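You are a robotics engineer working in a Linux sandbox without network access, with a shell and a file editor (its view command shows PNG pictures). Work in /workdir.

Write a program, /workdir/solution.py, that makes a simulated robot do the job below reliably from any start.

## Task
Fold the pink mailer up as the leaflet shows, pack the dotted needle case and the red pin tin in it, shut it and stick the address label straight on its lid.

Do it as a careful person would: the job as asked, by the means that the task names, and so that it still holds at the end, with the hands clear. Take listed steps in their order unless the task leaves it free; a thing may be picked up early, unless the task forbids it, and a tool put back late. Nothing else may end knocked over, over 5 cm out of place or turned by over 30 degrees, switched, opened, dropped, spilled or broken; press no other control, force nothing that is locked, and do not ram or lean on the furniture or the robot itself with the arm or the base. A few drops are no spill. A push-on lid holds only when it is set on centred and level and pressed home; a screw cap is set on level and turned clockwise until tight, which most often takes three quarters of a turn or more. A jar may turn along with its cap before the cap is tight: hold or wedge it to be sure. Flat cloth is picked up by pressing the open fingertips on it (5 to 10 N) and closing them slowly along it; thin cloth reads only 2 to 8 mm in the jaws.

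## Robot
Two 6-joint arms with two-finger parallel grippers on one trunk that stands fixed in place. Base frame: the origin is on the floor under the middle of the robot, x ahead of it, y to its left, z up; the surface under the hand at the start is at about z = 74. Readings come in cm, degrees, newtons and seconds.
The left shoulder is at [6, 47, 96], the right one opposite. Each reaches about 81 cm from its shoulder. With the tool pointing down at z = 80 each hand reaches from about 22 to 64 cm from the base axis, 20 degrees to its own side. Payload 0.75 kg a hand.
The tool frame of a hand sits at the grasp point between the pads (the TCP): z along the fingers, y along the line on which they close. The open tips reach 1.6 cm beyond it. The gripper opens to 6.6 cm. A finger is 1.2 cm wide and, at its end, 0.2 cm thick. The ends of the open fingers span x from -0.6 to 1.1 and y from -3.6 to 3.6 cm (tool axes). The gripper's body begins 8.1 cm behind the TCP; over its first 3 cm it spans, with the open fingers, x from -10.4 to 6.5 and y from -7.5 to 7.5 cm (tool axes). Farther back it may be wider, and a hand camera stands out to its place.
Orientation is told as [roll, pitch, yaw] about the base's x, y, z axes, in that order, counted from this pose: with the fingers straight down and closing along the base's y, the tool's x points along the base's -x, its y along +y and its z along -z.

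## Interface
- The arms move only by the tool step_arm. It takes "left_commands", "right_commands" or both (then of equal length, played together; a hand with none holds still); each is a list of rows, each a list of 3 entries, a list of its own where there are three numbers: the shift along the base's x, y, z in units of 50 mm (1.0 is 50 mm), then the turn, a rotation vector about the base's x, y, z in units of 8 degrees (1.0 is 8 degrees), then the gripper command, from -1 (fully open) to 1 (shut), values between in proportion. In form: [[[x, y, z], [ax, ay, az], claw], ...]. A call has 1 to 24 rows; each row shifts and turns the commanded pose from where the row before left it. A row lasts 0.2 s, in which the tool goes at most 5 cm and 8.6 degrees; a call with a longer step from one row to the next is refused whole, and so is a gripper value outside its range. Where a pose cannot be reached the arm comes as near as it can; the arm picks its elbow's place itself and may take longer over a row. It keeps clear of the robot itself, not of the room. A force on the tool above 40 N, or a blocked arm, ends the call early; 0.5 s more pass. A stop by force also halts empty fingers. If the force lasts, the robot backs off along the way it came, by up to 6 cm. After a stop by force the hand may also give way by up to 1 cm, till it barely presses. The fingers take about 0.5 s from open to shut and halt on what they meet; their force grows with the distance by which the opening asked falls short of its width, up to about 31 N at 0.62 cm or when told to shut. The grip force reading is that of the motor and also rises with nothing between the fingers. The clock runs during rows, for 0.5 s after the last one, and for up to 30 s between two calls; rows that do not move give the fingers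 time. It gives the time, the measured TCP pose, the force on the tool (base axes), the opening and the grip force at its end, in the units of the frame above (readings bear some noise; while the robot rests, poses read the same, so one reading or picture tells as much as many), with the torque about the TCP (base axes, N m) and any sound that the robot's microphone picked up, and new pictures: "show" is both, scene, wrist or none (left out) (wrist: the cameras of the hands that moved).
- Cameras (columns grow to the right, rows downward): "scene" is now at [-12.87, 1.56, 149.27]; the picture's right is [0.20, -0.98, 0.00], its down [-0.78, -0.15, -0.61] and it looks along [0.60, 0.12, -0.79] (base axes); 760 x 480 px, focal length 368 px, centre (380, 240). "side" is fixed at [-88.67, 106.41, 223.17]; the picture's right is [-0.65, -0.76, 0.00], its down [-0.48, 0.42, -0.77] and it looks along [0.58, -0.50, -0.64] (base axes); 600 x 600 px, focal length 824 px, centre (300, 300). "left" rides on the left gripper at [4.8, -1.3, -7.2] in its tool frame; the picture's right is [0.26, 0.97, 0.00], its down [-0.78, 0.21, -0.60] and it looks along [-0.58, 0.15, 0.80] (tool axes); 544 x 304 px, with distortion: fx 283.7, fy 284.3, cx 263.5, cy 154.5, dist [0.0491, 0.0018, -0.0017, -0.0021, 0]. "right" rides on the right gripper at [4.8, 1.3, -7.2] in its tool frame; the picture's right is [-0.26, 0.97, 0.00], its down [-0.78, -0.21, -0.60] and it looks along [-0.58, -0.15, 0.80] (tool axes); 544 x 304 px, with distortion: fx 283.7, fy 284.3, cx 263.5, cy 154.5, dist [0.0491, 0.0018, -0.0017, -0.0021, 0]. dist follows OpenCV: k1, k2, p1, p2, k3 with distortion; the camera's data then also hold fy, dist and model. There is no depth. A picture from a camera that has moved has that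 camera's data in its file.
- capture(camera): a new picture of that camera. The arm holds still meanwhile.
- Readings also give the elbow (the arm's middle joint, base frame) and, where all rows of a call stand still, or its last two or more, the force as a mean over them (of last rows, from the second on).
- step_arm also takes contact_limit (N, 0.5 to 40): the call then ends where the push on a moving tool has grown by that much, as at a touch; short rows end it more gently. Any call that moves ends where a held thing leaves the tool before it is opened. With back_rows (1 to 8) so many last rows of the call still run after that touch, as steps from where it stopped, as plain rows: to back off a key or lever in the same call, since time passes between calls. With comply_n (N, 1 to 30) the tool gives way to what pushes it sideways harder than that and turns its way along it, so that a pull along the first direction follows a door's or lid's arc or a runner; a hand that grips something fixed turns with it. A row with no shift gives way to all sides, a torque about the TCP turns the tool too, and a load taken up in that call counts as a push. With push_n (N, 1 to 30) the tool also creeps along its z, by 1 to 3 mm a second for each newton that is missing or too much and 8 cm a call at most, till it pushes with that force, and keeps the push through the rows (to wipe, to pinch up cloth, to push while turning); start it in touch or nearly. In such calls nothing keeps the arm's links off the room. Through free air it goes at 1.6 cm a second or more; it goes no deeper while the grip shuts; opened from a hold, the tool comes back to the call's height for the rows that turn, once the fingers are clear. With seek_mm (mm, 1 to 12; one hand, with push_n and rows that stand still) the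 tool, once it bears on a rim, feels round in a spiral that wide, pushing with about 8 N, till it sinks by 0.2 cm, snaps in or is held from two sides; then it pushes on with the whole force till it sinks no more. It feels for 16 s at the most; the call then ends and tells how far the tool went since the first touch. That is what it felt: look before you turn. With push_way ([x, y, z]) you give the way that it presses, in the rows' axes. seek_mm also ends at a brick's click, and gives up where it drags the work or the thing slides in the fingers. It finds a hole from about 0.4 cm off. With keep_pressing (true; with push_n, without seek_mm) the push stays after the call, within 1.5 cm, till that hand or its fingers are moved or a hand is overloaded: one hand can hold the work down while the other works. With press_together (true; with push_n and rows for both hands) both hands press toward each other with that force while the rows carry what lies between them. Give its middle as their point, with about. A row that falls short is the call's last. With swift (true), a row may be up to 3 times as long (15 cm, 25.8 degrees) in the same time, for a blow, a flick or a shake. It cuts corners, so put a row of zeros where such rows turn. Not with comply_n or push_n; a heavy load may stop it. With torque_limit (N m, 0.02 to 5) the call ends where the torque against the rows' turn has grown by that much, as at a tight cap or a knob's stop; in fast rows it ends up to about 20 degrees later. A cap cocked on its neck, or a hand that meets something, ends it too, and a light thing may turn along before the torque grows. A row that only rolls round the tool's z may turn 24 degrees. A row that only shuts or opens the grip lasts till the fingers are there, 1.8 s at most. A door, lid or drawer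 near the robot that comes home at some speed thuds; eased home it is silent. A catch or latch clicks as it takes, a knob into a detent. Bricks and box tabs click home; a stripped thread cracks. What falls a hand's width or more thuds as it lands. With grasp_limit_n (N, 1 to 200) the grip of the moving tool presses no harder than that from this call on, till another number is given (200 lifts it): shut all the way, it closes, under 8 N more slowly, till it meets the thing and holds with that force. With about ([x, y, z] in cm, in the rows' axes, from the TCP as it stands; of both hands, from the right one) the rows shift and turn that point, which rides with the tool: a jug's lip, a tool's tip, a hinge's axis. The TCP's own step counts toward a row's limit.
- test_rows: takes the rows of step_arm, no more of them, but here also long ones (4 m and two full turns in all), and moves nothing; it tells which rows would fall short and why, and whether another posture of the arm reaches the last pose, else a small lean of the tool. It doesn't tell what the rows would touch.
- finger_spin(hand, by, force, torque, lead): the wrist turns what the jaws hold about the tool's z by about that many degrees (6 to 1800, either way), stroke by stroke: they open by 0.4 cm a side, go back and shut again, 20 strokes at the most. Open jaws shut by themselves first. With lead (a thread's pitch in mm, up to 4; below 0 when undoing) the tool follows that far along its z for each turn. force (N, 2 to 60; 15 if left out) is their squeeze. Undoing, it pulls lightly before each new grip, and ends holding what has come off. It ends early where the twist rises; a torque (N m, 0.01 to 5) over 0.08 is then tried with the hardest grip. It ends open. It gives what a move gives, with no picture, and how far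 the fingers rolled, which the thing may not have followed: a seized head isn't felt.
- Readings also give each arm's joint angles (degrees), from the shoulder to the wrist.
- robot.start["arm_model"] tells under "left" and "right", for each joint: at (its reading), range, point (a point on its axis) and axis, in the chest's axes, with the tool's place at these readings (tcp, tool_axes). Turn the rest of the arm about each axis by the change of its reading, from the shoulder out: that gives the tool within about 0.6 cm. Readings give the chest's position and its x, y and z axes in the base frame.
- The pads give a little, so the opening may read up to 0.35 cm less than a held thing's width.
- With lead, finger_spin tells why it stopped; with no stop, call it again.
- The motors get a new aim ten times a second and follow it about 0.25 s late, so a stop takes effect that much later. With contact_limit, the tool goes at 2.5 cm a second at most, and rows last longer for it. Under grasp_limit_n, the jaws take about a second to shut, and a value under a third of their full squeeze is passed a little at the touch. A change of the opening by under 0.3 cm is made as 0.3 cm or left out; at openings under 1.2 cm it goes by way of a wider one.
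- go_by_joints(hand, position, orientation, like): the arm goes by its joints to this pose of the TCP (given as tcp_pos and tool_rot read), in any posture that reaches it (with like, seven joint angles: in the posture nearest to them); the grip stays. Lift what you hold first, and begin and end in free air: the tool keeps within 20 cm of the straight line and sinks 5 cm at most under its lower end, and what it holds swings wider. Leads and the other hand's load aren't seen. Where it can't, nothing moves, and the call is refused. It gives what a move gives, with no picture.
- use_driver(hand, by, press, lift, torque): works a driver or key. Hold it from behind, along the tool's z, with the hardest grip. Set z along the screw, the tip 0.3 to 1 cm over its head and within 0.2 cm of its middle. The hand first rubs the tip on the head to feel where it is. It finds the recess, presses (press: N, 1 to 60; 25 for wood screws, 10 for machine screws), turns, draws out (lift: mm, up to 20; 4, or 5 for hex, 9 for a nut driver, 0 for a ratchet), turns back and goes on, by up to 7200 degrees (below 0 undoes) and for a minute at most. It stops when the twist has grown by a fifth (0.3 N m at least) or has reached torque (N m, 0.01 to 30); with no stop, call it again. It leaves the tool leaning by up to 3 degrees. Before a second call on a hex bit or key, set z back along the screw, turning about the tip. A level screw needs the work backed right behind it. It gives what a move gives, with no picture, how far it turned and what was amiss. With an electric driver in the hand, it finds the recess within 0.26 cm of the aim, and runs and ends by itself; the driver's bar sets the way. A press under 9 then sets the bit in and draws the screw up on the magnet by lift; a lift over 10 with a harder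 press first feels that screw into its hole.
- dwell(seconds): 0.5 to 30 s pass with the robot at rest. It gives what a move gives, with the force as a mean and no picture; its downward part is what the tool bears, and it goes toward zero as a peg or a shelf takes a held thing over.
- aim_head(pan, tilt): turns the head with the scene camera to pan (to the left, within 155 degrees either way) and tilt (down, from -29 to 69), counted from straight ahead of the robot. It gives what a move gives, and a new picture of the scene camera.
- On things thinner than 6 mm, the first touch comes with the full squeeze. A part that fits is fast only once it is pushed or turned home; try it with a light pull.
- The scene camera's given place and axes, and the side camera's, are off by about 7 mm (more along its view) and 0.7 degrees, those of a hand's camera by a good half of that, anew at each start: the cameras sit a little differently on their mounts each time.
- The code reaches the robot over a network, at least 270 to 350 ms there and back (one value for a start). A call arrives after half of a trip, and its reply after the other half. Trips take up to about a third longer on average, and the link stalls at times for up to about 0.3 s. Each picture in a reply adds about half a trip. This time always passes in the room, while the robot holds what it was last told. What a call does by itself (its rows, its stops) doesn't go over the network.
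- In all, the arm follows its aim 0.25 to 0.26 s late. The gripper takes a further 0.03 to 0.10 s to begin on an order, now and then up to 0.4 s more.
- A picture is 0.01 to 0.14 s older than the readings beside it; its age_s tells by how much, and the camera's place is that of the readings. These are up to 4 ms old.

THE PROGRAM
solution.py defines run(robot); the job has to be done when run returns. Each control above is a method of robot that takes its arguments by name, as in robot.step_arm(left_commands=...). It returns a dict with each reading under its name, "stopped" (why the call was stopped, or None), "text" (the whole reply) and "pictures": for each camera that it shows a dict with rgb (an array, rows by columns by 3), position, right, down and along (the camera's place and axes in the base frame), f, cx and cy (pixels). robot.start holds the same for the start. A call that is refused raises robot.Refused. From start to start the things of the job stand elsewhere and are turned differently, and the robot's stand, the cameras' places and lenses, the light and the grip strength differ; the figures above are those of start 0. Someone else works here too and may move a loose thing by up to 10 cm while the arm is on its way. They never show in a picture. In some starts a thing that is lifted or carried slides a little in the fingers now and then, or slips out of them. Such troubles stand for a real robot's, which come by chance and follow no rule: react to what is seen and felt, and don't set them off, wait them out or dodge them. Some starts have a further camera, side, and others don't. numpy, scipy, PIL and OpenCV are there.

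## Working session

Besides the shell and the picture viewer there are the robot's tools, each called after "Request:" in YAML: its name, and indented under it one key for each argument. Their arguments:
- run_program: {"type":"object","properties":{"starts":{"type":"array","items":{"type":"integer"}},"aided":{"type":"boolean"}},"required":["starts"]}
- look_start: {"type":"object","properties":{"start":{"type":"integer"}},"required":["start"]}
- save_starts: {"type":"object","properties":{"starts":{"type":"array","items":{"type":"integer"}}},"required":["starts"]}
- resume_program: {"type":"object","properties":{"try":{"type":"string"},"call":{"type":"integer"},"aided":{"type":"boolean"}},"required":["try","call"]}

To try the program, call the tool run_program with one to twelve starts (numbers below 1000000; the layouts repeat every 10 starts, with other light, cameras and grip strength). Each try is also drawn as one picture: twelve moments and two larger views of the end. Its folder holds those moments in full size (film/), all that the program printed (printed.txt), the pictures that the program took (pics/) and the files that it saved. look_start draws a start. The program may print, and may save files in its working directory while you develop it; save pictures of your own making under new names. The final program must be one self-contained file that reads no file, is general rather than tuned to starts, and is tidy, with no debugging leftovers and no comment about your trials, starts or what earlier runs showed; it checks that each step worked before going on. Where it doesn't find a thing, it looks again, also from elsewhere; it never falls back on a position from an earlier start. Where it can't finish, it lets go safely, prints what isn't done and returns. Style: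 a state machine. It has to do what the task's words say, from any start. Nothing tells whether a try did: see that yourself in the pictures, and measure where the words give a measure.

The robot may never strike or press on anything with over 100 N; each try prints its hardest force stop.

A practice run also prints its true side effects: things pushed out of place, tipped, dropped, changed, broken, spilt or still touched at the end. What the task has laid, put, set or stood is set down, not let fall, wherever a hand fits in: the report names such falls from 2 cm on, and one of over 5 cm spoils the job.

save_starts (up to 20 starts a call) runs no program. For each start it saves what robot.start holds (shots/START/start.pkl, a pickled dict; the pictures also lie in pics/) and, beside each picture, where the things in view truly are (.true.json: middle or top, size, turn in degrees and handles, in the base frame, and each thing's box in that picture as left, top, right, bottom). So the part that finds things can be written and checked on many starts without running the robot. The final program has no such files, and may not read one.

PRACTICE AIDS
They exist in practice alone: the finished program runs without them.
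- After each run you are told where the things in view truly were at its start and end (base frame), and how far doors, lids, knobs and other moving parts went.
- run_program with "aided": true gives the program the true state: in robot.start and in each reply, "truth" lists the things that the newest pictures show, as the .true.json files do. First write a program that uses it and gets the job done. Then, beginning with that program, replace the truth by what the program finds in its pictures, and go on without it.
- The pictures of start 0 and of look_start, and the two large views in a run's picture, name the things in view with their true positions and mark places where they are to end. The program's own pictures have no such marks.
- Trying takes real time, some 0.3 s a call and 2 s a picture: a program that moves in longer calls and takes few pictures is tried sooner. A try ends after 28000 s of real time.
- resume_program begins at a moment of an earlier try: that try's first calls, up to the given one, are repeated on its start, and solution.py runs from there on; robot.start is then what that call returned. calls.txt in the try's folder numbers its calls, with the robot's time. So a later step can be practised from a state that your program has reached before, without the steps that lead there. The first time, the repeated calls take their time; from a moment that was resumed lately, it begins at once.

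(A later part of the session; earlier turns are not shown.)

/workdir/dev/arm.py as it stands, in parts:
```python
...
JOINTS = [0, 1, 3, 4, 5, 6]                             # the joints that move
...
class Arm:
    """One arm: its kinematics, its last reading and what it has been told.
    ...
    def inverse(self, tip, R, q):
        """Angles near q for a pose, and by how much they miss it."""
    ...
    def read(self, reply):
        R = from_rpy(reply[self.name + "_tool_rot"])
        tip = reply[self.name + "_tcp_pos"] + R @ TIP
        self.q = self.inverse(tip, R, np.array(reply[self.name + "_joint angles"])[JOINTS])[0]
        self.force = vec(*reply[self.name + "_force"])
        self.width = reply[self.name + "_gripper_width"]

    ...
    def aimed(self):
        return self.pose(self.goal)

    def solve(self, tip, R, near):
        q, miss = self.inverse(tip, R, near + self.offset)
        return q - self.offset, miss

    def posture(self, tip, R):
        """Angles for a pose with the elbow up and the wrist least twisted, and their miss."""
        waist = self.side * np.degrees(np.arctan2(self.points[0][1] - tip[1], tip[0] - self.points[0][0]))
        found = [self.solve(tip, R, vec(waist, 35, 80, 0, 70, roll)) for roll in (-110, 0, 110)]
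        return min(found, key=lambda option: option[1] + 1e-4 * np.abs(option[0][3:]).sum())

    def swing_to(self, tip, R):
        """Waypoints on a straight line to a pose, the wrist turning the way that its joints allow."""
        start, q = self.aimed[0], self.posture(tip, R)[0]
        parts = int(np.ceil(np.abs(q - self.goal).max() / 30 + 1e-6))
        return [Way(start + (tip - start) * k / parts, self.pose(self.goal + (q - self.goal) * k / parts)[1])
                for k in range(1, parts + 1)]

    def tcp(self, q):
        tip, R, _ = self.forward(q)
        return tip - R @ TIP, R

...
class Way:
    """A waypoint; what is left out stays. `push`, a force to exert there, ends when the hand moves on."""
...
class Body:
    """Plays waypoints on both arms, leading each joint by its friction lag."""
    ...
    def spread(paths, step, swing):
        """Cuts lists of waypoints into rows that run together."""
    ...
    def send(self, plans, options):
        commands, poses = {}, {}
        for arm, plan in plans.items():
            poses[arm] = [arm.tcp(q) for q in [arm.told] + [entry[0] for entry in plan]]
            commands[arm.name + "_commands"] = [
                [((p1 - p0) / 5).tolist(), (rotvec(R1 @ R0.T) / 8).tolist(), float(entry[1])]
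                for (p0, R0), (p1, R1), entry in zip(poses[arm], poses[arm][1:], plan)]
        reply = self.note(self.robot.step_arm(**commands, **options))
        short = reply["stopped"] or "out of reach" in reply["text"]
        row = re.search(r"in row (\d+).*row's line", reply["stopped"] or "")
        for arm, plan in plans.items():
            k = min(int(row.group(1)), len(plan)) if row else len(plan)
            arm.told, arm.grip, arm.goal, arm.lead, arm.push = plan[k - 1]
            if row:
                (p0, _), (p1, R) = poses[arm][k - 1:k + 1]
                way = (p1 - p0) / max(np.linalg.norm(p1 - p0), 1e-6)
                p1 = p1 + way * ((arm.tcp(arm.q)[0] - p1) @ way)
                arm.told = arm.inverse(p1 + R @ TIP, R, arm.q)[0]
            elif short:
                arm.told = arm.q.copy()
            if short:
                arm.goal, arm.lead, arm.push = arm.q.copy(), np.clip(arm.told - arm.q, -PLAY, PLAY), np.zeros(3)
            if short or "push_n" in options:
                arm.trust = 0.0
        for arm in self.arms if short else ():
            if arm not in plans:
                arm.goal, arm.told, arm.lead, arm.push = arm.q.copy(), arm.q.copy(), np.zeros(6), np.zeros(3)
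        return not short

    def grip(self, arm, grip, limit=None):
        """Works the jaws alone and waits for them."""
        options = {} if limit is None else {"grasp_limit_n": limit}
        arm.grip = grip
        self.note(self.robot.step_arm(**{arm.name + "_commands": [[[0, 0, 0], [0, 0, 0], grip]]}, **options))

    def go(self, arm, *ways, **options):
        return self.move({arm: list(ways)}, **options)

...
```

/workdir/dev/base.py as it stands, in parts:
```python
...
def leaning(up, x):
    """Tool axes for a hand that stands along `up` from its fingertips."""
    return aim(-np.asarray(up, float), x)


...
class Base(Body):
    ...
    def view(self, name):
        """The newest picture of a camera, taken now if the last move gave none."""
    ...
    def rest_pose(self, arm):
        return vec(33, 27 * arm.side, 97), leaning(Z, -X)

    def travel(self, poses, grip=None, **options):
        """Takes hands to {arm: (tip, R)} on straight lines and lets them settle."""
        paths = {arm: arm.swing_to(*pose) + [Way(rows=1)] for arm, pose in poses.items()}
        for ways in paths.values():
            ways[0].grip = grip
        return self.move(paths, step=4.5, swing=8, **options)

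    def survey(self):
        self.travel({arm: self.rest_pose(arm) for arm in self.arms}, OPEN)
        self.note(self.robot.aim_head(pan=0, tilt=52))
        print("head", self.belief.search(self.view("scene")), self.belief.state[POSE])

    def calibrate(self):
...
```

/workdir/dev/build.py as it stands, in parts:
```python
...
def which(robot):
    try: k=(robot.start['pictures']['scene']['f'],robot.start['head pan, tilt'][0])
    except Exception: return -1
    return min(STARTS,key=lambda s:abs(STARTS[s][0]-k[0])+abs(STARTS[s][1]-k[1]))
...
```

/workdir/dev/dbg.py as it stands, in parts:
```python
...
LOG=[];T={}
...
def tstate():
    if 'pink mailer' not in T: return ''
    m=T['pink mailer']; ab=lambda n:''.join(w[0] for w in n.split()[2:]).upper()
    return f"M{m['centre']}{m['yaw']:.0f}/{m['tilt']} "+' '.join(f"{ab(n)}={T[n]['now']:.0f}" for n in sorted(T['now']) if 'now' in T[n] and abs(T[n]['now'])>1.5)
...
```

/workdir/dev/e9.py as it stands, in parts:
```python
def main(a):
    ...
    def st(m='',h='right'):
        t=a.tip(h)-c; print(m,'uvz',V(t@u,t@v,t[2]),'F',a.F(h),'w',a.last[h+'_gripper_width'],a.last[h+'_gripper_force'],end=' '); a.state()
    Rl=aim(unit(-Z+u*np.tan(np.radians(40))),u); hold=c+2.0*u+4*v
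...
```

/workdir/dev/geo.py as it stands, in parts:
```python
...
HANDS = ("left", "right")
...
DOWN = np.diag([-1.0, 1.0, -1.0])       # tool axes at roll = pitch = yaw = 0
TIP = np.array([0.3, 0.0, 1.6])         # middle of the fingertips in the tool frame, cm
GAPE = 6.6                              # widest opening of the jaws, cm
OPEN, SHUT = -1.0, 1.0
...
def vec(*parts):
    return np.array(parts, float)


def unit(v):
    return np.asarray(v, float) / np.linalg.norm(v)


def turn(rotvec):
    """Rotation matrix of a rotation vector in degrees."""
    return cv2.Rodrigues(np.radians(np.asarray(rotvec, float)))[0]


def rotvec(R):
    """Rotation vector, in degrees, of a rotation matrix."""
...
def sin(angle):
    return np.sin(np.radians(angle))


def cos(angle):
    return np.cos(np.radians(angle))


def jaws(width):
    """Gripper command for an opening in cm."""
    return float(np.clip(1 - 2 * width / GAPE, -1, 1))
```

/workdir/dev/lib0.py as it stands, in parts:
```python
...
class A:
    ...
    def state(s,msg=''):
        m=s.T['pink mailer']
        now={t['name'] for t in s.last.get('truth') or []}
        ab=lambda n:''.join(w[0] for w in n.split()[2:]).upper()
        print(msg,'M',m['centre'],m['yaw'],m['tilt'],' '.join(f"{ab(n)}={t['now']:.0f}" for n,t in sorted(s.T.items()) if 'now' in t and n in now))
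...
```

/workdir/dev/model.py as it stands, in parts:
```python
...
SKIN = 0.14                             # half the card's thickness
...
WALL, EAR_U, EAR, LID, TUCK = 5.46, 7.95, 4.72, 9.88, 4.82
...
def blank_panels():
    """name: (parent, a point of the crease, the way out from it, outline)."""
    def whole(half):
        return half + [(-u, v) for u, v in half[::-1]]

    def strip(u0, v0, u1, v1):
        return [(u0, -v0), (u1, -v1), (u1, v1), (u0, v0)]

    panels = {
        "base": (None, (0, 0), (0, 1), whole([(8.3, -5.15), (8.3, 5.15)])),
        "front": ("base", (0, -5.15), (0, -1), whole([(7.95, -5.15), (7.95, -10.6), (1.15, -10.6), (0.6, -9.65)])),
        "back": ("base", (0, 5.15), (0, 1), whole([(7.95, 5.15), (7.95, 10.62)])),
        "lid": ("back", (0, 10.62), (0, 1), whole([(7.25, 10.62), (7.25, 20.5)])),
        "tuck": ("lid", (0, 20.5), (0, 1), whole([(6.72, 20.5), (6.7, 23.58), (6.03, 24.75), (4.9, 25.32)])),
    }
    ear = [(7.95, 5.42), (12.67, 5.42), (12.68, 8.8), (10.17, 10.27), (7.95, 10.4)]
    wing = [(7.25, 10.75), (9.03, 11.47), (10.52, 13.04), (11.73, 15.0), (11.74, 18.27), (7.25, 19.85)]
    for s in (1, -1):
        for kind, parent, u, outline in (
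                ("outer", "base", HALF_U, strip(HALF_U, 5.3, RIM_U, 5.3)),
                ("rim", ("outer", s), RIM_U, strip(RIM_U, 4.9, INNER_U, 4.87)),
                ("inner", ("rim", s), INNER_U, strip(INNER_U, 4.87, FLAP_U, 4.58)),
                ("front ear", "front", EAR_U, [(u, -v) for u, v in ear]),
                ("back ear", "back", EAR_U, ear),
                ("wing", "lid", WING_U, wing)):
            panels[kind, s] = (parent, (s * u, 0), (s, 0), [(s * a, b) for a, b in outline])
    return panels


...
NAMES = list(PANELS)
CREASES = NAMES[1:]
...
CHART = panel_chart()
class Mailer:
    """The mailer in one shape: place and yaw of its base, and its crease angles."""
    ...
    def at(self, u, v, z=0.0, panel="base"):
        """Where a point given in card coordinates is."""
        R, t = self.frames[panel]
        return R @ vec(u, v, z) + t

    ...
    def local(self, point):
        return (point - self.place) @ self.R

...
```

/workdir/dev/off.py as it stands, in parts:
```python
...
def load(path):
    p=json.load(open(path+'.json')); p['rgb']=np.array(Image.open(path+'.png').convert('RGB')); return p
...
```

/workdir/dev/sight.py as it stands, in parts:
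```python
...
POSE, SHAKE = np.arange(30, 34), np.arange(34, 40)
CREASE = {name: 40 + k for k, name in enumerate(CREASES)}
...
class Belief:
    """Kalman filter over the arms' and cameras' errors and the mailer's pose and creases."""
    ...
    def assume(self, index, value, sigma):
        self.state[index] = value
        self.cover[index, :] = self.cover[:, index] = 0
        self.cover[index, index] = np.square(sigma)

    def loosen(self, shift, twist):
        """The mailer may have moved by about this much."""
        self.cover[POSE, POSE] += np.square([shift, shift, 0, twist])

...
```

View /workdir/tmp/a.png

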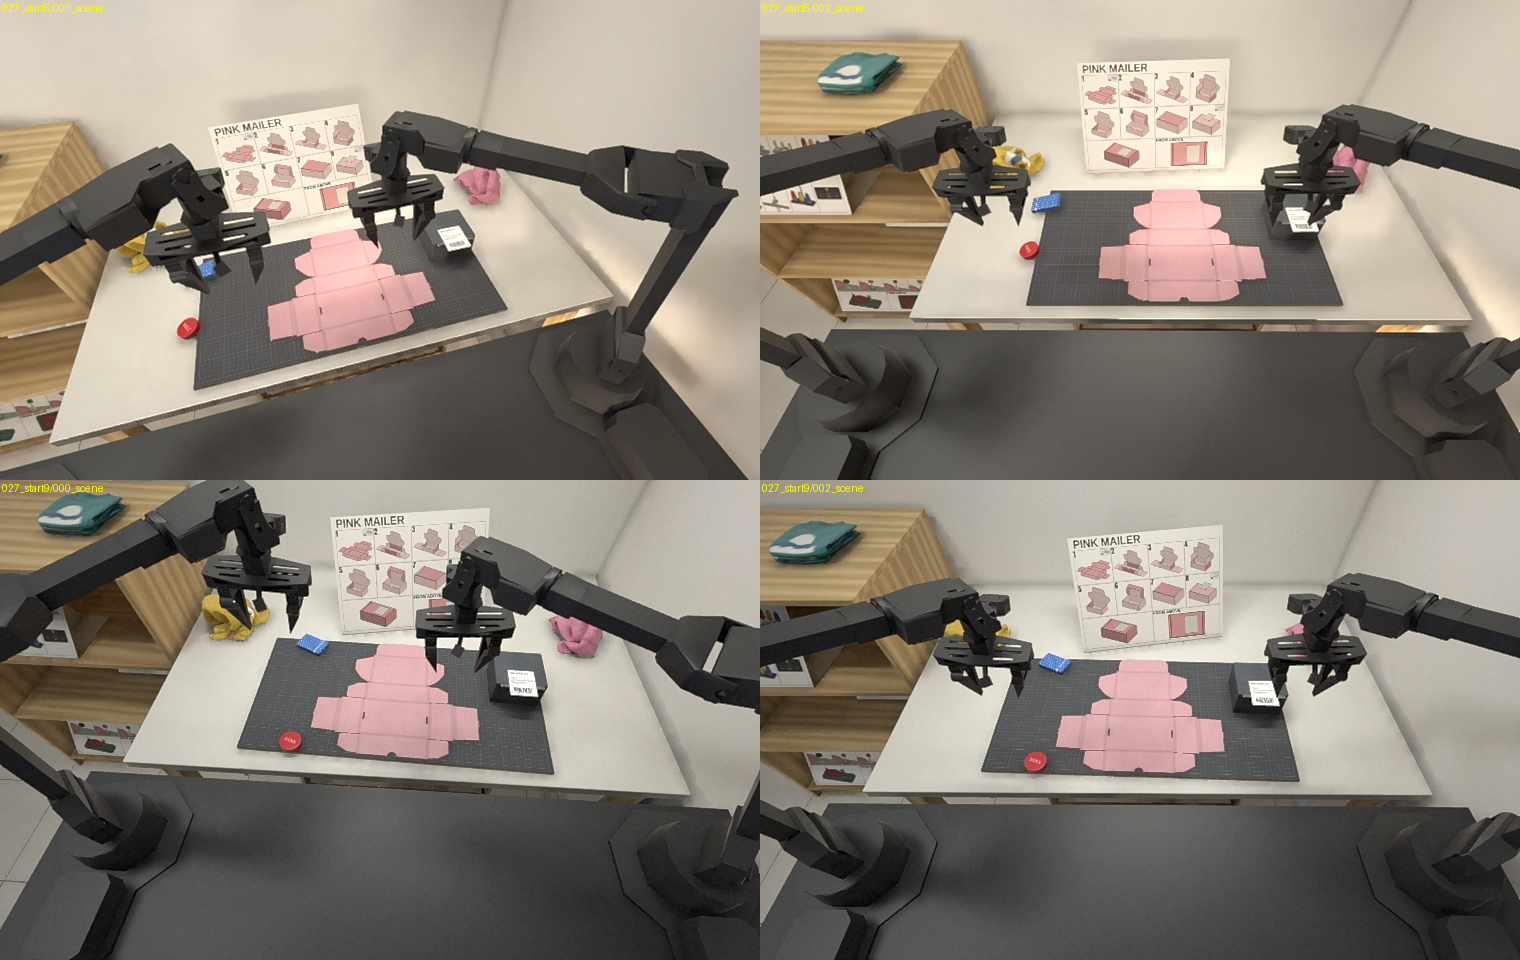

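```bash
cd /workdir; cat > dev/dry.py <<'E'
# dry run: python3 dev/dry.py start  (uses solution.py; perfect robot, belief = expectation)
import sys,pickle,json,glob,numpy as np
from scipy.spatial import cKDTree
from scipy import ndimage
G={}; exec(open('/workdir/solution.py').read(),G); globals().update({k:v for k,v in G.items() if not k.startswith('__')})
np.set_printoptions(precision=1,suppress=True,linewidth=200)
def truth(s):
    T={}
    for k in (s%10,s%10+10):
        for f in glob.glob(f'/workdir/shots/{k}/pics/*.true.json'):
            for t in json.load(open(f))['things']: T[t['name']]=t
    return T
def dense(width,side):
    P=[];K=[]
    def box(k,xs,ys,ds):
        for x in xs:
            for y in ys:
                for d in ds: P.append((x,y,-d)); K.append(k)
    L=lambda a,b:np.linspace(a,b,int(abs(b-a)/.7)+2)
    for d in np.arange(0,9.6,.5):
        for s in (-1,1): box('tip' if d<3.1 else 'finger',L(-min(.6+.42*d,3.5),min(.6+.15*d,1.7)),s*(width/2+L(0,min(.2+.25*d,2.2))),[d])
    box('rail',L(-3,2.3),L(-7.5,7.5),[9.7,10.8,12])
    box('cube',L(3.7,6.2),L(-1.1,1.1)-1.3*side,[8.3,9.3,10.3])
    for x,d in ((-10.6,12.3),(-9.6,11.9),(-8.7,11.5),(-7.7,12.4),(-6.7,13.4),(-10.2,13.4),(-9.7,14.5),(-7.8,15),(-6,15.5),(-4.7,14)): box('d405',[x],L(-2.3,2.3),[d])
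    for a in range(0,360,30): box('wrist',[3.3*cos(a)],[3.3*sin(a)],L(13,24))
    return np.array(P),np.array(K)
DT=[ndimage.distance_transform_edt(np.pad(CHART!=k,300,constant_values=True))/20 for k in range(len(NAMES))]
def to_panels(box,P):
    out=[]
    for k,n in enumerate(NAMES):
        R,t=box.frames[n]; l=(P-t)@R
        r=np.clip(((l[:,1]+12)*20+300.5).astype(int),0,1359); c=np.clip(((l[:,0]+21)*20+300.5).astype(int),0,1439)
        out.append(np.hypot(DT[k][r,c],l[:,2])-SKIN)
    return np.array(out)
def to_box(P,lo,hi): return np.linalg.norm(np.maximum(np.maximum(lo-P,P-hi),0),axis=1)
class Dry:
    class Refused(Exception): pass
    def __init__(s,n):
        s.start=pickle.load(open(f'/workdir/shots/{n}/start.pkl','rb')); s.T=truth(n); s.t=0; s.calls=0
        s.arms={h:Arm(h,s.start) for h in HANDS}; s.cmd={h:a.tcp(a.q) for h,a in s.arms.items()}; s.w={h:6.6 for h in HANDS}
    def reply(s,dt):
        s.t+=dt+.9; s.calls+=1; r=dict(t=s.t,stopped=None,text='',pictures={})
        for h,a in s.arms.items():
            p,R=a.tcp(a.q); M=R@DOWN.T; q=np.zeros(7); q[JOINTS]=a.q
            r.update({h+'_tcp_pos':p,h+'_tool_rot':np.degrees([np.arctan2(M[2,1],M[2,2]),-np.arcsin(M[2,0]),np.arctan2(M[1,0],M[0,0])]),h+'_joint angles':q,h+'_force':[0,0,0],h+'_gripper_width':s.w[h],h+'_gripper_force':0})
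        return r
    def step_arm(s,**k):
        for h,a in s.arms.items():
            rows=k.get(h+'_commands',[]); assert len(rows)<=24
            for sh,tw,g in rows:
                assert np.linalg.norm(sh)<=1 and np.linalg.norm(tw)*8<=8.6 and abs(g)<=1,(sh,tw,g)
                p,R=s.cmd[h]; s.cmd[h]=p,R=p+5*np.array(sh),turn(8*np.array(tw))@R; a.q=a.inverse(p+R@TIP,R,a.q)[0]; s.w[h]=(1-g)/2*6.6
        return s.reply(.2*max(len(k.get(h+'_commands',[])) for h in HANDS))
    def dwell(s,seconds): return s.reply(seconds)
    def __getattr__(s,n): return lambda **k:s.reply(.5)
LAST=[None]; _bent=Mailer.bent; _way=Way.__init__; _move=Body.move
def bent(self,a): LAST[0]=_bent(self,a); return LAST[0]
def way(self,*a,**k): _way(self,*a,**k); self.shape,LAST[0]=LAST[0],None
Mailer.bent=bent; Way.__init__=way
LIM=float(sys.argv[2]) if len(sys.argv)>2 else .6
def move(self,paths,step=3.0,swing=6.0,**k):
    worst={}; f=sys._getframe(1)
    while f.f_code.co_name in('go','travel','touch','approach','leave','hold'): f=f.f_back
    def low(key,v,info=''):
        if v<worst.get(key,(1e9,))[0]: worst[key]=(v,info)
    lab=self.robot.T['address label']['centre']; save={a:(a.goal,a.grip,a.push) for a in self.arms}; box=self.box
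    for i in range(max(len(w) for w in paths.values())):
        leg={a:w[i:i+1] for a,w in paths.items()}; shapes=[w[0].shape for w in leg.values() if w and w[0].shape is not None]
        if shapes: box=shapes[0]
        rows=self.spread(leg,1.5,6); n=len(next(iter(rows.values())))
        for j in range(n):
            for a in rows:
                tip,R,a.grip,a.push=rows[a][j]; q0=a.goal; a.goal,miss=a.solve(tip,R,a.goal); h=a.name[0]
                low(h+' reach',LIM+.05-miss,f'@{i}'); low(h+' q5',abs(a.goal[4])/20,f'{a.goal} @{i}'); low(h+' limit',np.abs(a.goal[:,None]-a.limits).min()/5,f'{a.goal} @{i}')
            if shapes and j<n-1: continue
            P={}
            for a in self.arms:
                p,K=dense((1-a.grip)/2*6.6,a.side); tip,R=a.aimed; P[a]=p=tip+p@R.T; h=a.name[0]; m=K!='tip'
                if a not in rows and not shapes: continue
                d=to_panels(box,p[m]); k0,k1=np.unravel_index(d.argmin(),d.shape); low(f'{h} {K[m][k1]}-{NAMES[k0]}',d.min(),f'@{i}')
                low(h+' table',(p[m,2]-box.place[2]+SKIN).min(),f'{K[m][p[m,2].argmin()]}@{i}'); low(h+' tips-table',(p[:,2]-box.place[2]+SKIN).min()+LIM+.05,f'@{i}')
                d=to_box(p[m],vec(lab[0]-1.5,lab[1]-6,0),vec(lab[0]+10.5,lab[1]+6,82.4)); low(h+' feeder',d.min()-.7,f'{K[m][d.argmin()]}@{i}')
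                d=to_box(p,vec(-20,-60,70),vec(18,60,83.3)); low(h+' plate',d.min()-.7,f'{K[d.argmin()]}@{i}')
            low('hands',cKDTree(P[self.left]).query(P[self.right])[0].min()-1,f'@{i}')
    for a in self.arms: a.goal,a.grip,a.push=save[a]
    bad=[f'{k} {v:.1f} {i}' for k,(v,i) in worst.items() if v<LIM]
    if bad: print(f'    [{f.f_code.co_name}:{f.f_lineno}]','; '.join(bad))
    LAST[0]=None
    return _move(self,paths,step,swing,**k)
Body.move=move
class V0:
    arm=None
Base.view=lambda s,n:V0()
def observe(self,view,reach=0): return 1.0
Belief.observe=observe
def search(self,view):
    if not getattr(self,'seen',0): m=ROBOT.T['pink mailer']; self.state[POSE]=*m['centre'][:2],75.04,m['yaw']; self.seen=1
    return 1.0
Belief.search=search
for n in sys.argv[1].split(','):
    print('== start',n); ROBOT=Dry(int(n)); G['DRY']=ROBOT; G['dry_main'](ROBOT); print('sim time',round(ROBOT.t),'calls',ROBOT.calls)
E
cat > dev/room.py <<'E'

# --------------------------------------------------------------- clearance

def hull(tip, R, width=GAPE):
    """Points on a hand that stands at this pose."""
    points = [(x, side * (width / 2 + 0.2 * back), back) for side in (-1, 1) for back in range(0, 10, 2)
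              for x in (-0.6 - 0.35 * back, 0.6 + 0.15 * back)]
    points += [(x, y, back) for x in (-3, 2.3) for y in np.linspace(-7.5, 7.5, 9) for back in (9.7, 12)]
    points += [(x, y, back) for y in (-2.3, 0, 2.3) for x, back in (
        (4, 8.3), (6.2, 8.3), (6.2, 10.3), (-6, 13), (-8.7, 11.5), (-10.6, 12.3), (-9.7, 14.5), (-6, 15.5))]
    points += [(x, y, back) for x in (-3, 3) for y in (-3, 3) for back in range(14, 27, 3)]
    return tip + (np.array(points) * (1, 1, -1)) @ R.T


def gap(points, others):
    return float(np.sqrt(((points[:, None] - others) ** 2).sum(-1).min()))


def ease(arm, tip, R):
    """Degrees by which a pose keeps the joints off their ends and the wrist off straight."""
    q, miss = arm.posture(tip, R)
    return float(min(np.abs(q[:, None] - arm.limits).min(), abs(q[4])) - 20 * miss)
E
cat > dev/fold.py <<'E'

# ----------------------------------------------------------------- folding

def rest_angle(bend):
    """Where a crease comes to rest after it has been bent this far."""
    return 0.55 * max(bend - 8, 0)


def across(R, way):
    """The line on which the jaws close, pointing the same way as `way`."""
    return R[:, 1] * np.sign(R[:, 1] @ way)


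class Folder(Base):
    def hand(self, s):
        """The arm on the side of the mailer where u has this sign."""
        return self.right if s > 0 else self.left

    def look_pose(self, s):
        box = self.box
        return box.at(17 * s, -2, 11), leaning(box.way(0.25 * s, -0.1, 1), s * box.u)

    def look(self, expected=(), shift=0.7, twist=3):
        """Draws both hands back and measures the mailer; `expected` is {crease: (angle, doubt)}."""
        for name, (angle, doubt) in dict(expected).items():
            self.belief.assume(CREASE[name], angle, doubt)
        self.belief.loosen(shift, twist)
        self.travel({self.hand(s): self.look_pose(s) for s in (-1, 1)}, OPEN, show="wrist", grasp_limit_n=200)
        shares = [self.belief.observe(self.view(arm.name), 40 if shift > 1 else 0) for arm in self.arms]
        self.report("look", np.round(shares, 2))
        return max(shares) > 0.55

    def approach(self, poses, grips, back=7):
        """Takes hands to {arm: (tip, R)}, the last stretch along their fingers."""
        paths = {arm: arm.swing_to(tip - back * R[:, 2], R) for arm, (tip, R) in poses.items()}
        longest = max(map(len, paths.values()))
        for arm, (tip, R) in poses.items():
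            paths[arm][0].grip = grips[arm]
            paths[arm] += [Way()] * (longest - len(paths[arm])) + [Way(tip - 1.5 * R[:, 2], rows=3), Way(tip, rows=3)]
        return self.move(paths, step=4.5, swing=8)

    def press(self, arm, force=17):
        """Holds the mailer down with the fingertips that stand on it."""
        return self.go(arm, Way(push=-force * Z, rows=2))

    def leave(self, *arms, back=8):
        """Draws hands back along their fingers."""
        return self.move({arm: [Way(push=np.zeros(3), rows=2), Way(arm.aimed[0] - back * arm.aimed[1][:, 2])]
                          for arm in arms})

    @staticmethod
    def pry_pose(edge, out, camera):
        """The pose with one open fingertip just beyond a flat edge."""
        R = leaning(Z + 0.13 * out, camera)
        return edge + 0.7 * out + 0.4 * Z - across(R, out) * GAPE / 2, R

    def pry(self, arm, out, rise):
        """Presses a fingertip against a flat edge and carries it up by friction; True if it kept hold."""
        self.go(arm, Way(rows=5), Way(arm.aimed[0] - 1.3 * out, rows=11), Way(rows=2), free=False,
                push_n=3, push_way=[0, 0, -1])
        self.grip(arm, SHUT, 4)
        low = arm.tip[2]
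        for _ in range(12):
            if arm.tip[2] - low > rise or arm.width < 0.8:
                break
            self.go(arm, Way(arm.aimed[0] + 0.7 * Z - 0.6 * out * (arm.width < 3.5), rows=7), free=False, leading=0)
            self.report("  pry", round(arm.tip[2] - low, 2), arm.width, arm.force)
        carried = arm.tip[2] - low > 0.7 * rise
        self.go(arm, Way(arm.tip + 0.8 * out, grip=jaws(4.5), rows=4), grasp_limit_n=200)
        return carried

    def ear_pinch(self, box, s, slant, place=(9.6, 7.8)):
        """The pose in which the fingers lie along a back ear, slanted towards the lid."""
        R = box.frames["back ear", s][0]
        return (box.at(s * place[0], place[1], 0, ("back ear", s)),
                leaning(R @ vec(s * cos(slant), sin(slant), 0), -R[:, 1]))

    def ear_poses(self, s):
        """How to pry up a back ear of the flat mailer: a score, the prying pose and the holder's."""
        box, arm, holder = self.box, self.hand(s), self.hand(-s)
        pose = self.pry_pose(box.at(12.68 * s, 7.1, -SKIN), s * box.u, -box.v)
        body, options = hull(*pose), []
        for u, v in ((5, 7), (7, 7), (7, 3), (5, 0)):
            for lean in (-s * box.u, holder.side * Y, unit(holder.side * Y - s * box.u)):
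                for camera in (s * box.u, box.v, -box.v):
                    hold = box.at(-s * u, v, SKIN), leaning(Z + 0.47 * lean, camera)
                    options.append((min(gap(body, hull(*hold, 0)), 3) + 0.1 * min(ease(holder, *hold), 15)
                                    - 0.05 * abs(v - 7), hold))
        score, hold = max(options, key=lambda option: option[0])
        return score + 0.2 * min(ease(arm, *pose), 20), pose, hold

    def scoop_ear(self, s):
        """Takes a raised back ear between the jaws, turning it nearly upright."""
        box, arm, ear = self.box, self.hand(s), ("back ear", s)
        out = s * box.u
        R, ways = leaning(Z + 0.3 * out, -box.v), []
        for angle, width in zip(np.linspace(box.angle[ear], 70, 6), (4, 4, 3.5, 2.5, 1.7, 1.2)):
            edge = box.bent({ear: angle}).at(12.68 * s, 7.1, -SKIN, ear)
            bite = min(0.7 * (edge[2] - box.place[2]), 2.2)
            ways.append(Way(edge + bite * R[:, 2] - across(R, out) * (width / 2 - 0.2), R, jaws(width), rows=2))
        first = ways[0].tip + 0.7 * out
        self.go(arm, Way(first + 2.5 * Z, R, jaws(4)), Way(first, rows=3), *ways)
        self.grip(arm, SHUT)
        self.belief.assume(CREASE[ear], 72, 6)
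        return 0.1 < arm.width < 0.7

    def drag(self, arm, stops):
        """Slides the mailer, held by one hand, through these (place, yaw)."""
        box, (tip, R) = self.box, arm.aimed
        held, yaw, ways = box.local(tip), box.yaw, [Way(tip + 0.5 * Z, rows=2)]
        for place, yaw in stops:
            there = Mailer(place, yaw, list(box.angle.values()))
            ways.append(Way(there.at(*held) + 0.5 * Z, there.R @ box.R.T @ R))
        done = self.go(arm, *ways, Way(ways[-1].tip - 0.5 * Z, rows=3), step=1.2, swing=4)
        self.belief.state[POSE] = *stops[-1][0], yaw
        self.grip(arm, jaws(4.5))
        return done

    def hold_pose(self, s, u=5.5, v=0.0, lean=0.5, forward=0.0):
        box = self.box
        return box.at(s * u, v, SKIN), leaning(box.way(s * lean, -forward, 1), -s * box.u)

    def bend_front(self, s, target):
        """Pushes the raised front wall over with shut fingers, far enough for it to stay upright."""
        box, arm = self.box, self.hand(s)
        R, ways = leaning(box.way(0.25 * s, 0, 1), -box.v), []
        for angle in np.linspace(box.angle["front"], target, 12):
            bent = box.bent({"front": angle})
            edge = bent.at(5 * s, -5.15 - WALL, -SKIN, "front")
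            face = bent.at(5 * s, -5.15 - WALL + 1.3, -SKIN, "front")
            touch = edge - 1.3 * sin(angle) * Z if angle < 85 else face
            ways.append(Way(touch - 0.65 * box.v, R, push=self.spring(bent, "front", box.angle["front"], 4.5), rows=2))
        self.approach({arm: (ways[0].tip - 0.7 * box.v, R)}, {arm: SHUT}, 4)
        done = self.go(arm, *ways, Way(rows=5))
        self.report("  bent", arm.tip - arm.aimed[0], arm.force)
        self.go(arm, *ways[-2:4:-1], Way(ways[5].tip - 1.5 * box.v), Way(ways[5].tip - 1.5 * box.v + 4 * Z))
        return done

    @staticmethod
    def spring(box, name, rest, radius):
        """The force with which a wall must be pushed, at this distance from its crease."""
        angle = box.angle[name]
        return 0.67 * (angle - max(rest, rest_angle(angle))) / radius * box.frames[name][0][:, 2]

    def bend_back(self, s, target):
        """Pinches a back ear and rolls the back wall over the base, which the board holds flat."""
        box, arm, ear = self.box, self.hand(s), ("back ear", s)
        start, ways = box.angle["back"], []
        for angle in np.linspace(start, target, 14):
            bent = box.bent({"back": angle, ear: np.interp(angle, (0, 90, 160), (50, 0, -40))})
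            ways.append(Way(*self.ear_pinch(bent, s, 35), push=-np.interp(angle, (60, 150), (0, 9)) * Z, rows=2))
        self.approach({arm: (ways[0].tip, ways[0].R)}, {arm: jaws(3.2)}, 5)
        self.grip(arm, SHUT)
        self.report("  pinch", arm.width)
        for first in (1, 5, 9, 12):
            done = self.go(arm, *ways[first:{1: 5, 5: 9, 9: 12, 12: 14}[first]], show="scene")
            self.report("  roll", arm.tip - arm.aimed[0], rotvec(arm.pose()[1] @ arm.aimed[1].T), arm.force, arm.width)
            if not done:
                break
        self.go(arm, *[way for way in ways[::-1] if way.shape_angle > 75] if 0 else ways[first + 1:6:-1])
        self.grip(arm, jaws(3.5))
        self.leave(arm, back=6)
E
sed -i 's/\*\[way for way in ways\[::-1\] if way.shape_angle > 75\] if 0 else ways/*ways/' dev/fold.py
cat > dev/e21.py <<'E'
LABY={0:-29.2,1:-31.7,2:-26.8,3:-27,4:-32.4,5:-37.9,6:-32.8,7:-32.6,8:-37.1,9:-28}
class Job(Folder):
    def report(self,*w):
        print(*w, '|',tstate()) if T else print(*w)
        if w[0]=='look':
            b=self.box; print('     n',len(LOG)-1,'t',round(self.reply['t']),b.place,round(b.yaw,1),{n:round(a) for n,a in b.angle.items() if abs(a)>2})
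            if 'DRY' not in globals(): save(self)
def save(j): pickle.dump((j.belief.state,j.belief.cover,[{k:v for k,v in vars(a).items()} for a in j.arms]),open(f'ck{len(LOG)-1}.pkl','wb'))
def dry_main(robot): main(robot,which(robot))
def main(robot,n=None):
    j=Job(robot); n=which(robot.r) if n is None else n
    j.survey(); j.calibrate(); j.report('cal',j.box.place,j.box.yaw)
    opts={s:j.ear_poses(s) for s in(-1,1)}; print({s:round(o[0],1) for s,o in opts.items()})
    s=max(opts,key=lambda s:opts[s][0]-.3*s); arm,holder=j.hand(s),j.hand(-s); ear=('back ear',s)
    for k in range(3):
        _,pose,hold=j.ear_poses(s)
        j.approach({arm:pose,holder:hold},{arm:OPEN,holder:SHUT},4); j.press(holder)
        ok=j.pry(arm,s*j.box.u,3.7); j.report('pried',ok)
        if ok or 'DRY' in globals(): break
        j.leave(arm,holder); j.look({ear:(8,8)})
    j.belief.assume(CREASE[ear],27,8); j.belief.loosen(.2,1)
    print('ear',j.belief.observe(j.view(arm.name)),j.box.angle[ear])
    j.report('scoop',j.scoop_ear(s),arm.width); j.leave(holder,back=12); j.travel({holder:j.rest_pose(holder)})
    b=j.box; goal=vec(35.5 if n%10 not in(5,9) else 37,LABY[n%10]+31.5,b.place[2]); mid=(b.place+goal)/2
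    j.report('drag',j.drag(arm,[(b.place+(goal-b.place)*min(1.6*k,1),b.yaw+(-90-b.yaw)*k) for k in np.linspace(0,1,6)[1:]]),goal)
    j.leave(arm); j.look({ear:(34,6)},1.5,5)
    for k in range(3):
        b=j.box; pose=j.pry_pose(b.at(5,-5.15-WALL,-SKIN),-b.v,-b.u if 0 else b.u)
        j.approach({j.right:pose,j.left:j.hold_pose(-1,6.5,1.5)},{j.right:OPEN,j.left:SHUT},4); j.press(j.left)
        ok=j.pry(j.right,-b.v,4.2); j.report('pried',ok)
        if ok or 'DRY' in globals(): break
        j.leave(*j.arms); j.look({'front':(8,8)})
    j.belief.assume(CREASE['front'],25,8); j.belief.loosen(.2,1)
    j.leave(j.right,back=3)
    print('front',j.belief.observe(j.view('right')),j.box.angle['front'])
    j.bend_front(1,160); j.leave(j.left); j.look({'front':(83,10)})
    j.bend_back(s,160); j.look({'back':(80,12),ear:(-5,12),('back ear',-s):(0,3),'lid':(0,5)},1.5,5)
    j.robot.capture(camera='scene')
E
cat > dev/mk.sh <<'E'
#!/bin/bash
cd /workdir; python3 dev/build.py geo.py arm.py room.py model.py sight.py base.py fold.py dbg.py "$@"
E
dev/mk.sh e21.py; time python3 dev/dry.py 7,5,0 | grep -v ' pry\| roll'
```

```text
== start 7
head 1.0 [ 34.7   1.   75.  -95. ]
left 1.0
right 1.0
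left 1.0
right 1.0
left 1.0
right 1.0
left 1.0
right 1.0
left 1.0
right 1.0
cal [34.7  1.  75. ] -95.0
{-1: 8.5, 1: 8.5}
pried False
ear 1.0 27.0
scoop False 0.0
drag True [35.5 -1.1 75. ]
look [1. 1.]
     n -1 t 57 [35.5 -1.1 75. ] -90.0 {('back ear', -1): 34}
pried False
front 1.0 25.0
  bent [ 0.7 -1.2 -1.7] [0. 0. 0.]
look [1. 1.]
     n -1 t 100 [35.5 -1.1 75. ] -90.0 {'front': 83, ('back ear', -1): 34}
    [bend_back:938] l limit 0.5 [25.5 67.3 40.7 46.5 94.8  6.6] @2; l finger-('back ear', -1) 0.5 @4
  pinch 0.0
    [bend_back:942] l finger-('back ear', -1) 0.3 @3
    [bend_back:942] l finger-('back ear', -1) 0.3 @0
    [bend_back:942] l reach -15.5 @2; l limit 0.0 [  35.    36.2  111.7  100.5   36.3 -175. ] @1; l finger-('back ear', -1) 0.3 @0
    [bend_back:942] l reach -54.5 @1; l limit 0.0 [  38.4   34.1  114.5  108.1   29.2 -175. ] @0; l finger-('back ear', -1) 0.3 @0
    [bend_back:946] l reach -54.5 @0; l limit 0.0 [  46.4   32.   119.   148.5   19.2 -175. ] @0; l finger-('back ear', -1) 0.3 @6
look [1. 1.]
     n -1 t 132 [35.5 -1.1 75. ] -90.0 {'front': 83, 'back': 80, ('back ear', -1): -5}
sim time 133 calls 46
== start 5
head 1.0 [ 39.4  -9.   75.  -90. ]
left 1.0
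right 1.0
left 1.0
right 1.0
left 1.0
right 1.0
left 1.0
right 1.0
left 1.0
right 1.0
cal [39.4 -9.  75. ] -90.0
{-1: 5.2, 1: 8.3}
pried False
ear 1.0 27.0
scoop False 0.0
drag True [37.  -6.4 75. ]
look [1. 1.]
     n -1 t 56 [37.  -6.4 75. ] -90.0 {('back ear', 1): 34}
pried False
front 1.0 25.0
  bent [ 0.6 -0.9 -1.2] [0. 0. 0.]
look [1. 1.]
     n -1 t 99 [37.  -6.4 75. ] -90.0 {'front': 83, ('back ear', 1): 34}
    [bend_back:938] r feeder 0.5 rail@2; r finger-('back ear', 1) 0.5 @4
  pinch 0.0
    [bend_back:942] r finger-('back ear', 1) 0.3 @0
    [bend_back:942] r finger-('back ear', 1) 0.3 @2
    [bend_back:942] r reach -18.6 @2; r limit 0.0 [  23.2   34.5  116.5   92.6   43.7 -175. ] @1; r finger-('back ear', 1) 0.3 @0
    [bend_back:942] r reach -53.1 @1; r limit 0.0 [  26.9   31.5  121.   101.6   35.8 -175. ] @0; r finger-('back ear', 1) 0.3 @0
    [bend_back:946] r reach -53.1 @0; r limit 0.0 [  35.    28.7  127.6  136.3   26.4 -175. ] @0; r finger-('back ear', 1) 0.3 @6
look [1. 1.]
     n -1 t 130 [37.  -6.4 75. ] -90.0 {'front': 83, 'back': 80, ('back ear', 1): -5}
sim time 132 calls 46
== start 0
head 1.0 [40.1 -9.2 75.   5. ]
left 1.0
right 1.0
left 1.0
right 1.0
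left 1.0
right 1.0
left 1.0
right 1.0
left 1.0
right 1.0
cal [40.1 -9.2 75. ] 5.0
{-1: 6.3, 1: -29.1}
pried False
ear 1.0 27.0
    [scoop_ear:888] l reach -0.4 @1; l limit 0.0 [ 71.8  46.5  69.  -18.5  61.8 175. ] @0; l plate -0.1 rail@1
scoop False 0.0
    [drag:900] l limit 0.4 [ 69.6  48.6  67.2 -18.5  61.  173.1] @0
drag True [35.5  2.3 75. ]
look [1. 1.]
     n -1 t 60 [35.5  2.3 75. ] -90.0 {('back ear', -1): 34}
pried False
front 1.0 25.0
  bent [ 0.9 -1.3 -1.9] [0. 0. 0.]
look [1. 1.]
     n -1 t 103 [35.5  2.3 75. ] -90.0 {'front': 83, ('back ear', -1): 34}
    [bend_back:938] l finger-('back ear', -1) 0.5 @4
  pinch 0.0
    [bend_back:942] l finger-('back ear', -1) 0.3 @0
    [bend_back:942] l finger-('back ear', -1) 0.3 @0
    [bend_back:942] l reach -18.3 @2; l limit 0.0 [  30.    35.   115.3   98.1   40.3 -175. ] @1; l finger-('back ear', -1) 0.3 @0
    [bend_back:942] l reach -55.0 @1; l limit 0.0 [  33.9   32.2  119.2  107.4   32.3 -175. ] @0; l finger-('back ear', -1) 0.3 @0
    [bend_back:946] l reach -55.0 @0; l limit 0.0 [  42.4   29.9  124.5  145.4   22.9 -175. ] @0; l finger-('back ear', -1) 0.3 @6
look [1. 1.]
     n -1 t 135 [35.5  2.3 75. ] -90.0 {'front': 83, 'back': 80, ('back ear', -1): -5}
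sim time 136 calls 47
real	0m43.956s
user	0m41.675s
sys	0m0.539s
```

```bash
cd /workdir; cat > tmp/x.py <<'E'
import sys; sys.argv=['x','']
src=open('/workdir/dev/dry.py').read().split("for n in sys.argv[1]")[0]; exec(src)
rob=Dry(7); j=G['Folder'](rob)
def test(c,yaw,flip,g,prof,s=-1,place=(9.6,7.8)):
    arm=j.hand(s); box=Mailer(c,yaw,[0]*len(CREASES)).bent({'front':85}); ear=('back ear',s); q=None; Q=[]; worst={}
    for th in np.linspace(0,162,10):
        b=box.bent({'back':th,ear:np.interp(th,(0,90,160),prof)}); R=b.frames[ear][0]
        tip=b.at(s*place[0],place[1],0,ear); A=leaning(R@vec(s*cos(g),sin(g),0),flip*R[:,1])
        if q is None: q,m=arm.posture(tip,A)
        else: q,m=arm.solve(tip,A,q)
        Q.append(np.r_[q,m]); p,K=dense(.3,arm.side); p=tip+p@A.T; mk=K!='tip'
        d=to_panels(b,p[mk]); d[NAMES.index(ear)]=9; k0,k1=np.unravel_index(d.argmin(),d.shape)
        for key,v in ((f'{K[mk][k1]}-{NAMES[k0]}',d.min()),('table '+K[mk][p[mk,2].argmin()],p[mk,2].min()-74.9)):
            if v<worst.get(key,(9,))[0]: worst[key]=(round(v,1),int(th))
    Q=np.array(Q); print(yaw,flip,g,prof,'miss %.1f q2<%d q5 %d..%d q6 %d..%d'%(Q[:,6].max(),Q[:,1].max(),Q[:,4].min(),Q[:,4].max(),Q[0,5],Q[-1,5]),{k:v for k,v in worst.items() if v[0]<1.2})
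for yaw in (-90,-75):
  for flip in (1,-1):
    for g in (30,40):
        for prof in ((50,0,-40),(45,10,-30),(40,-10,-40)): test(vec(35.5,0,75.04),yaw,flip,g,prof)
E
python3 tmp/x.py
```

```text
-90 1 30 (50, 0, -40) miss 2.4 q2<58 q5 23..78 q6 175..-64 {'table d405': (np.float64(-0.2), 90)}
-90 1 30 (45, 10, -30) miss 0.0 q2<59 q5 37..78 q6 172..-73 {'table rail': (np.float64(0.7), 144), 'table d405': (np.float64(-0.9), 108), "rail-('inner', -1)": (np.float64(0.8), 162)}
-90 1 30 (40, -10, -40) miss 0.0 q2<59 q5 23..78 q6 166..-64 {'table rail': (np.float64(0.1), 0), 'table d405': (np.float64(-0.9), 72)}
-90 1 40 (50, 0, -40) miss 130.9 q2<69 q5 22..94 q6 -175..-97 {"cube-('wing', -1)": (np.float64(0.1), 90), 'table rail': (np.float64(1.1), 0)}
-90 1 40 (45, 10, -30) miss 2.6 q2<69 q5 32..93 q6 175..-90 {"cube-('wing', -1)": (np.float64(0.2), 108), 'table rail': (np.float64(0.2), 0), "rail-('inner', -1)": (np.float64(0.7), 162)}
-90 1 40 (40, -10, -40) miss 0.0 q2<69 q5 20..92 q6 173..-97 {"cube-('wing', -1)": (np.float64(0.1), 72), 'table rail': (np.float64(-0.7), 0)}
-90 -1 30 (50, 0, -40) miss 48.7 q2<60 q5 23..79 q6 0..-175 {}
-90 -1 30 (45, 10, -30) miss 59.2 q2<60 q5 37..79 q6 -6..-175 {'table rail': (np.float64(0.9), 0), 'table cube': (np.float64(0.8), 108), "cube-('inner', -1)": (np.float64(0.5), 108), "rail-('inner', -1)": (np.float64(0.8), 162)}
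-90 -1 30 (40, -10, -40) miss 48.7 q2<61 q5 23..79 q6 -12..-175 {'table rail': (np.float64(-0.1), 0)}
-90 -1 40 (50, 0, -40) miss 69.8 q2<70 q5 21..95 q6 5..-175 {"finger-('wing', -1)": (np.float64(0.7), 72), 'table rail': (np.float64(0.8), 0)}
-90 -1 40 (45, 10, -30) miss 64.1 q2<70 q5 32..94 q6 0..-175 {"finger-('wing', -1)": (np.float64(0.7), 108), 'table rail': (np.float64(-0.1), 0), "rail-('inner', -1)": (np.float64(0.7), 162)}
-90 -1 40 (40, -10, -40) miss 69.8 q2<70 q5 19..93 q6 -4..-175 {"finger-('wing', -1)": (np.float64(0.7), 54), 'table rail': (np.float64(-1.0), 0)}
-75 1 30 (50, 0, -40) miss 5.6 q2<47 q5 23..61 q6 173..-93 {'table d405': (np.float64(-0.2), 90)}
-75 1 30 (45, 10, -30) miss 5.4 q2<47 q5 35..61 q6 165..-88 {'table rail': (np.float64(0.7), 144), 'table d405': (np.float64(-0.9), 108), "rail-('inner', -1)": (np.float64(0.8), 162)}
-75 1 30 (40, -10, -40) miss 5.6 q2<48 q5 23..62 q6 158..-93 {'table rail': (np.float64(0.1), 0), 'table d405': (np.float64(-0.9), 72)}
-75 1 40 (50, 0, -40) miss 34.7 q2<53 q5 20..74 q6 175..-115 {"cube-('wing', -1)": (np.float64(0.1), 90), 'table rail': (np.float64(1.1), 0)}
-75 1 40 (45, 10, -30) miss 28.4 q2<54 q5 28..74 q6 170..-101 {"cube-('wing', -1)": (np.float64(0.2), 108), 'table rail': (np.float64(0.2), 0), "rail-('inner', -1)": (np.float64(0.7), 162)}
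-75 1 40 (40, -10, -40) miss 34.7 q2<54 q5 17..74 q6 163..-115 {"cube-('wing', -1)": (np.float64(0.1), 72), 'table rail': (np.float64(-0.7), 0)}
-75 -1 30 (50, 0, -40) miss 62.5 q2<48 q5 14..61 q6 -5..-175 {}
-75 -1 30 (45, 10, -30) miss 60.4 q2<48 q5 28..62 q6 -13..-175 {'table rail': (np.float64(0.9), 0), 'table cube': (np.float64(0.8), 108), "cube-('inner', -1)": (np.float64(0.5), 108), "rail-('inner', -1)": (np.float64(0.8), 162)}
-75 -1 30 (40, -10, -40) miss 62.5 q2<49 q5 14..62 q6 -21..-175 {'table rail': (np.float64(-0.1), 0)}
-75 -1 40 (50, 0, -40) miss 52.2 q2<55 q5 -23..74 q6 -1..-116 {"finger-('wing', -1)": (np.float64(0.7), 72), 'table rail': (np.float64(0.8), 0)}
-75 -1 40 (45, 10, -30) miss 60.6 q2<55 q5 4..74 q6 -8..-175 {"finger-('wing', -1)": (np.float64(0.7), 108), 'table rail': (np.float64(-0.1), 0), "rail-('inner', -1)": (np.float64(0.7), 162)}
-75 -1 40 (40, -10, -40) miss 55.3 q2<56 q5 -23..75 q6 -15..-116 {"finger-('wing', -1)": (np.float64(0.7), 54), 'table rail': (np.float64(-1.0), 0)}
```

```bash
cd /workdir; sed -i 's/np.linspace(0,162,10)/np.linspace(20,164,10)/; s/(0,90,160),prof/(20,90,160),prof/; s/(round(v,1),int(th))/(round(float(v),1),int(th))/; /^for yaw in/,$d' tmp/x.py; cat >> tmp/x.py <<'E'
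for y,yaw in ((0,-90),(-6,-90),(4.5,-90),(-6,-80)):
    for g in (36,40):
        for prof in ((40,0,-35),(45,0,-45)): print(y,end=' '); test(vec(35.5,y,75.04),yaw,1,g,prof,place=(9.9,8.0))
E
python3 tmp/x.py
```

```text
0 -90 1 36 (40, 0, -35) miss 0.0 q2<50 q5 28..66 q6 155..-88 {"cube-('wing', -1)": (1.1, 84)}
0 -90 1 36 (45, 0, -45) miss 0.0 q2<49 q5 16..65 q6 162..-91 {"cube-('wing', -1)": (1.1, 84)}
0 -90 1 40 (40, 0, -35) miss 0.0 q2<53 q5 25..72 q6 158..-97 {"cube-('wing', -1)": (0.4, 84)}
0 -90 1 40 (45, 0, -45) miss 4.1 q2<52 q5 17..71 q6 164..-108 {"cube-('wing', -1)": (0.4, 84)}
-6 -90 1 36 (40, 0, -35) miss 0.0 q2<56 q5 22..67 q6 163..-91 {"cube-('wing', -1)": (1.1, 84)}
-6 -90 1 36 (45, 0, -45) miss 0.0 q2<55 q5 9..66 q6 170..-98 {"cube-('wing', -1)": (1.1, 84)}
-6 -90 1 40 (40, 0, -35) miss 7.9 q2<59 q5 19..73 q6 166..-102 {"cube-('wing', -1)": (0.4, 84)}
-6 -90 1 40 (45, 0, -45) miss 19.5 q2<58 q5 11..72 q6 173..-122 {"cube-('wing', -1)": (0.4, 84)}
4.5 -90 1 36 (40, 0, -35) miss 0.0 q2<47 q5 33..67 q6 150..-88 {"cube-('wing', -1)": (1.1, 84)}
4.5 -90 1 36 (45, 0, -45) miss 0.0 q2<46 q5 21..65 q6 156..-89 {"cube-('wing', -1)": (1.1, 84)}
4.5 -90 1 40 (40, 0, -35) miss 0.0 q2<50 q5 30..72 q6 152..-95 {"cube-('wing', -1)": (0.4, 84)}
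4.5 -90 1 40 (45, 0, -45) miss 0.0 q2<48 q5 21..71 q6 158..-102 {"cube-('wing', -1)": (0.4, 84)}
-6 -80 1 36 (40, 0, -35) miss 22.1 q2<48 q5 21..54 q6 160..-107 {"cube-('wing', -1)": (1.1, 84)}
-6 -80 1 36 (45, 0, -45) miss 36.1 q2<47 q5 10..54 q6 169..-130 {"cube-('wing', -1)": (1.1, 84)}
-6 -80 1 40 (40, 0, -35) miss 31.7 q2<50 q5 19..60 q6 163..-114 {"cube-('wing', -1)": (0.4, 84)}
-6 -80 1 40 (45, 0, -45) miss 44.8 q2<49 q5 7..59 q6 171..-135 {"cube-('wing', -1)": (0.4, 84)}
```

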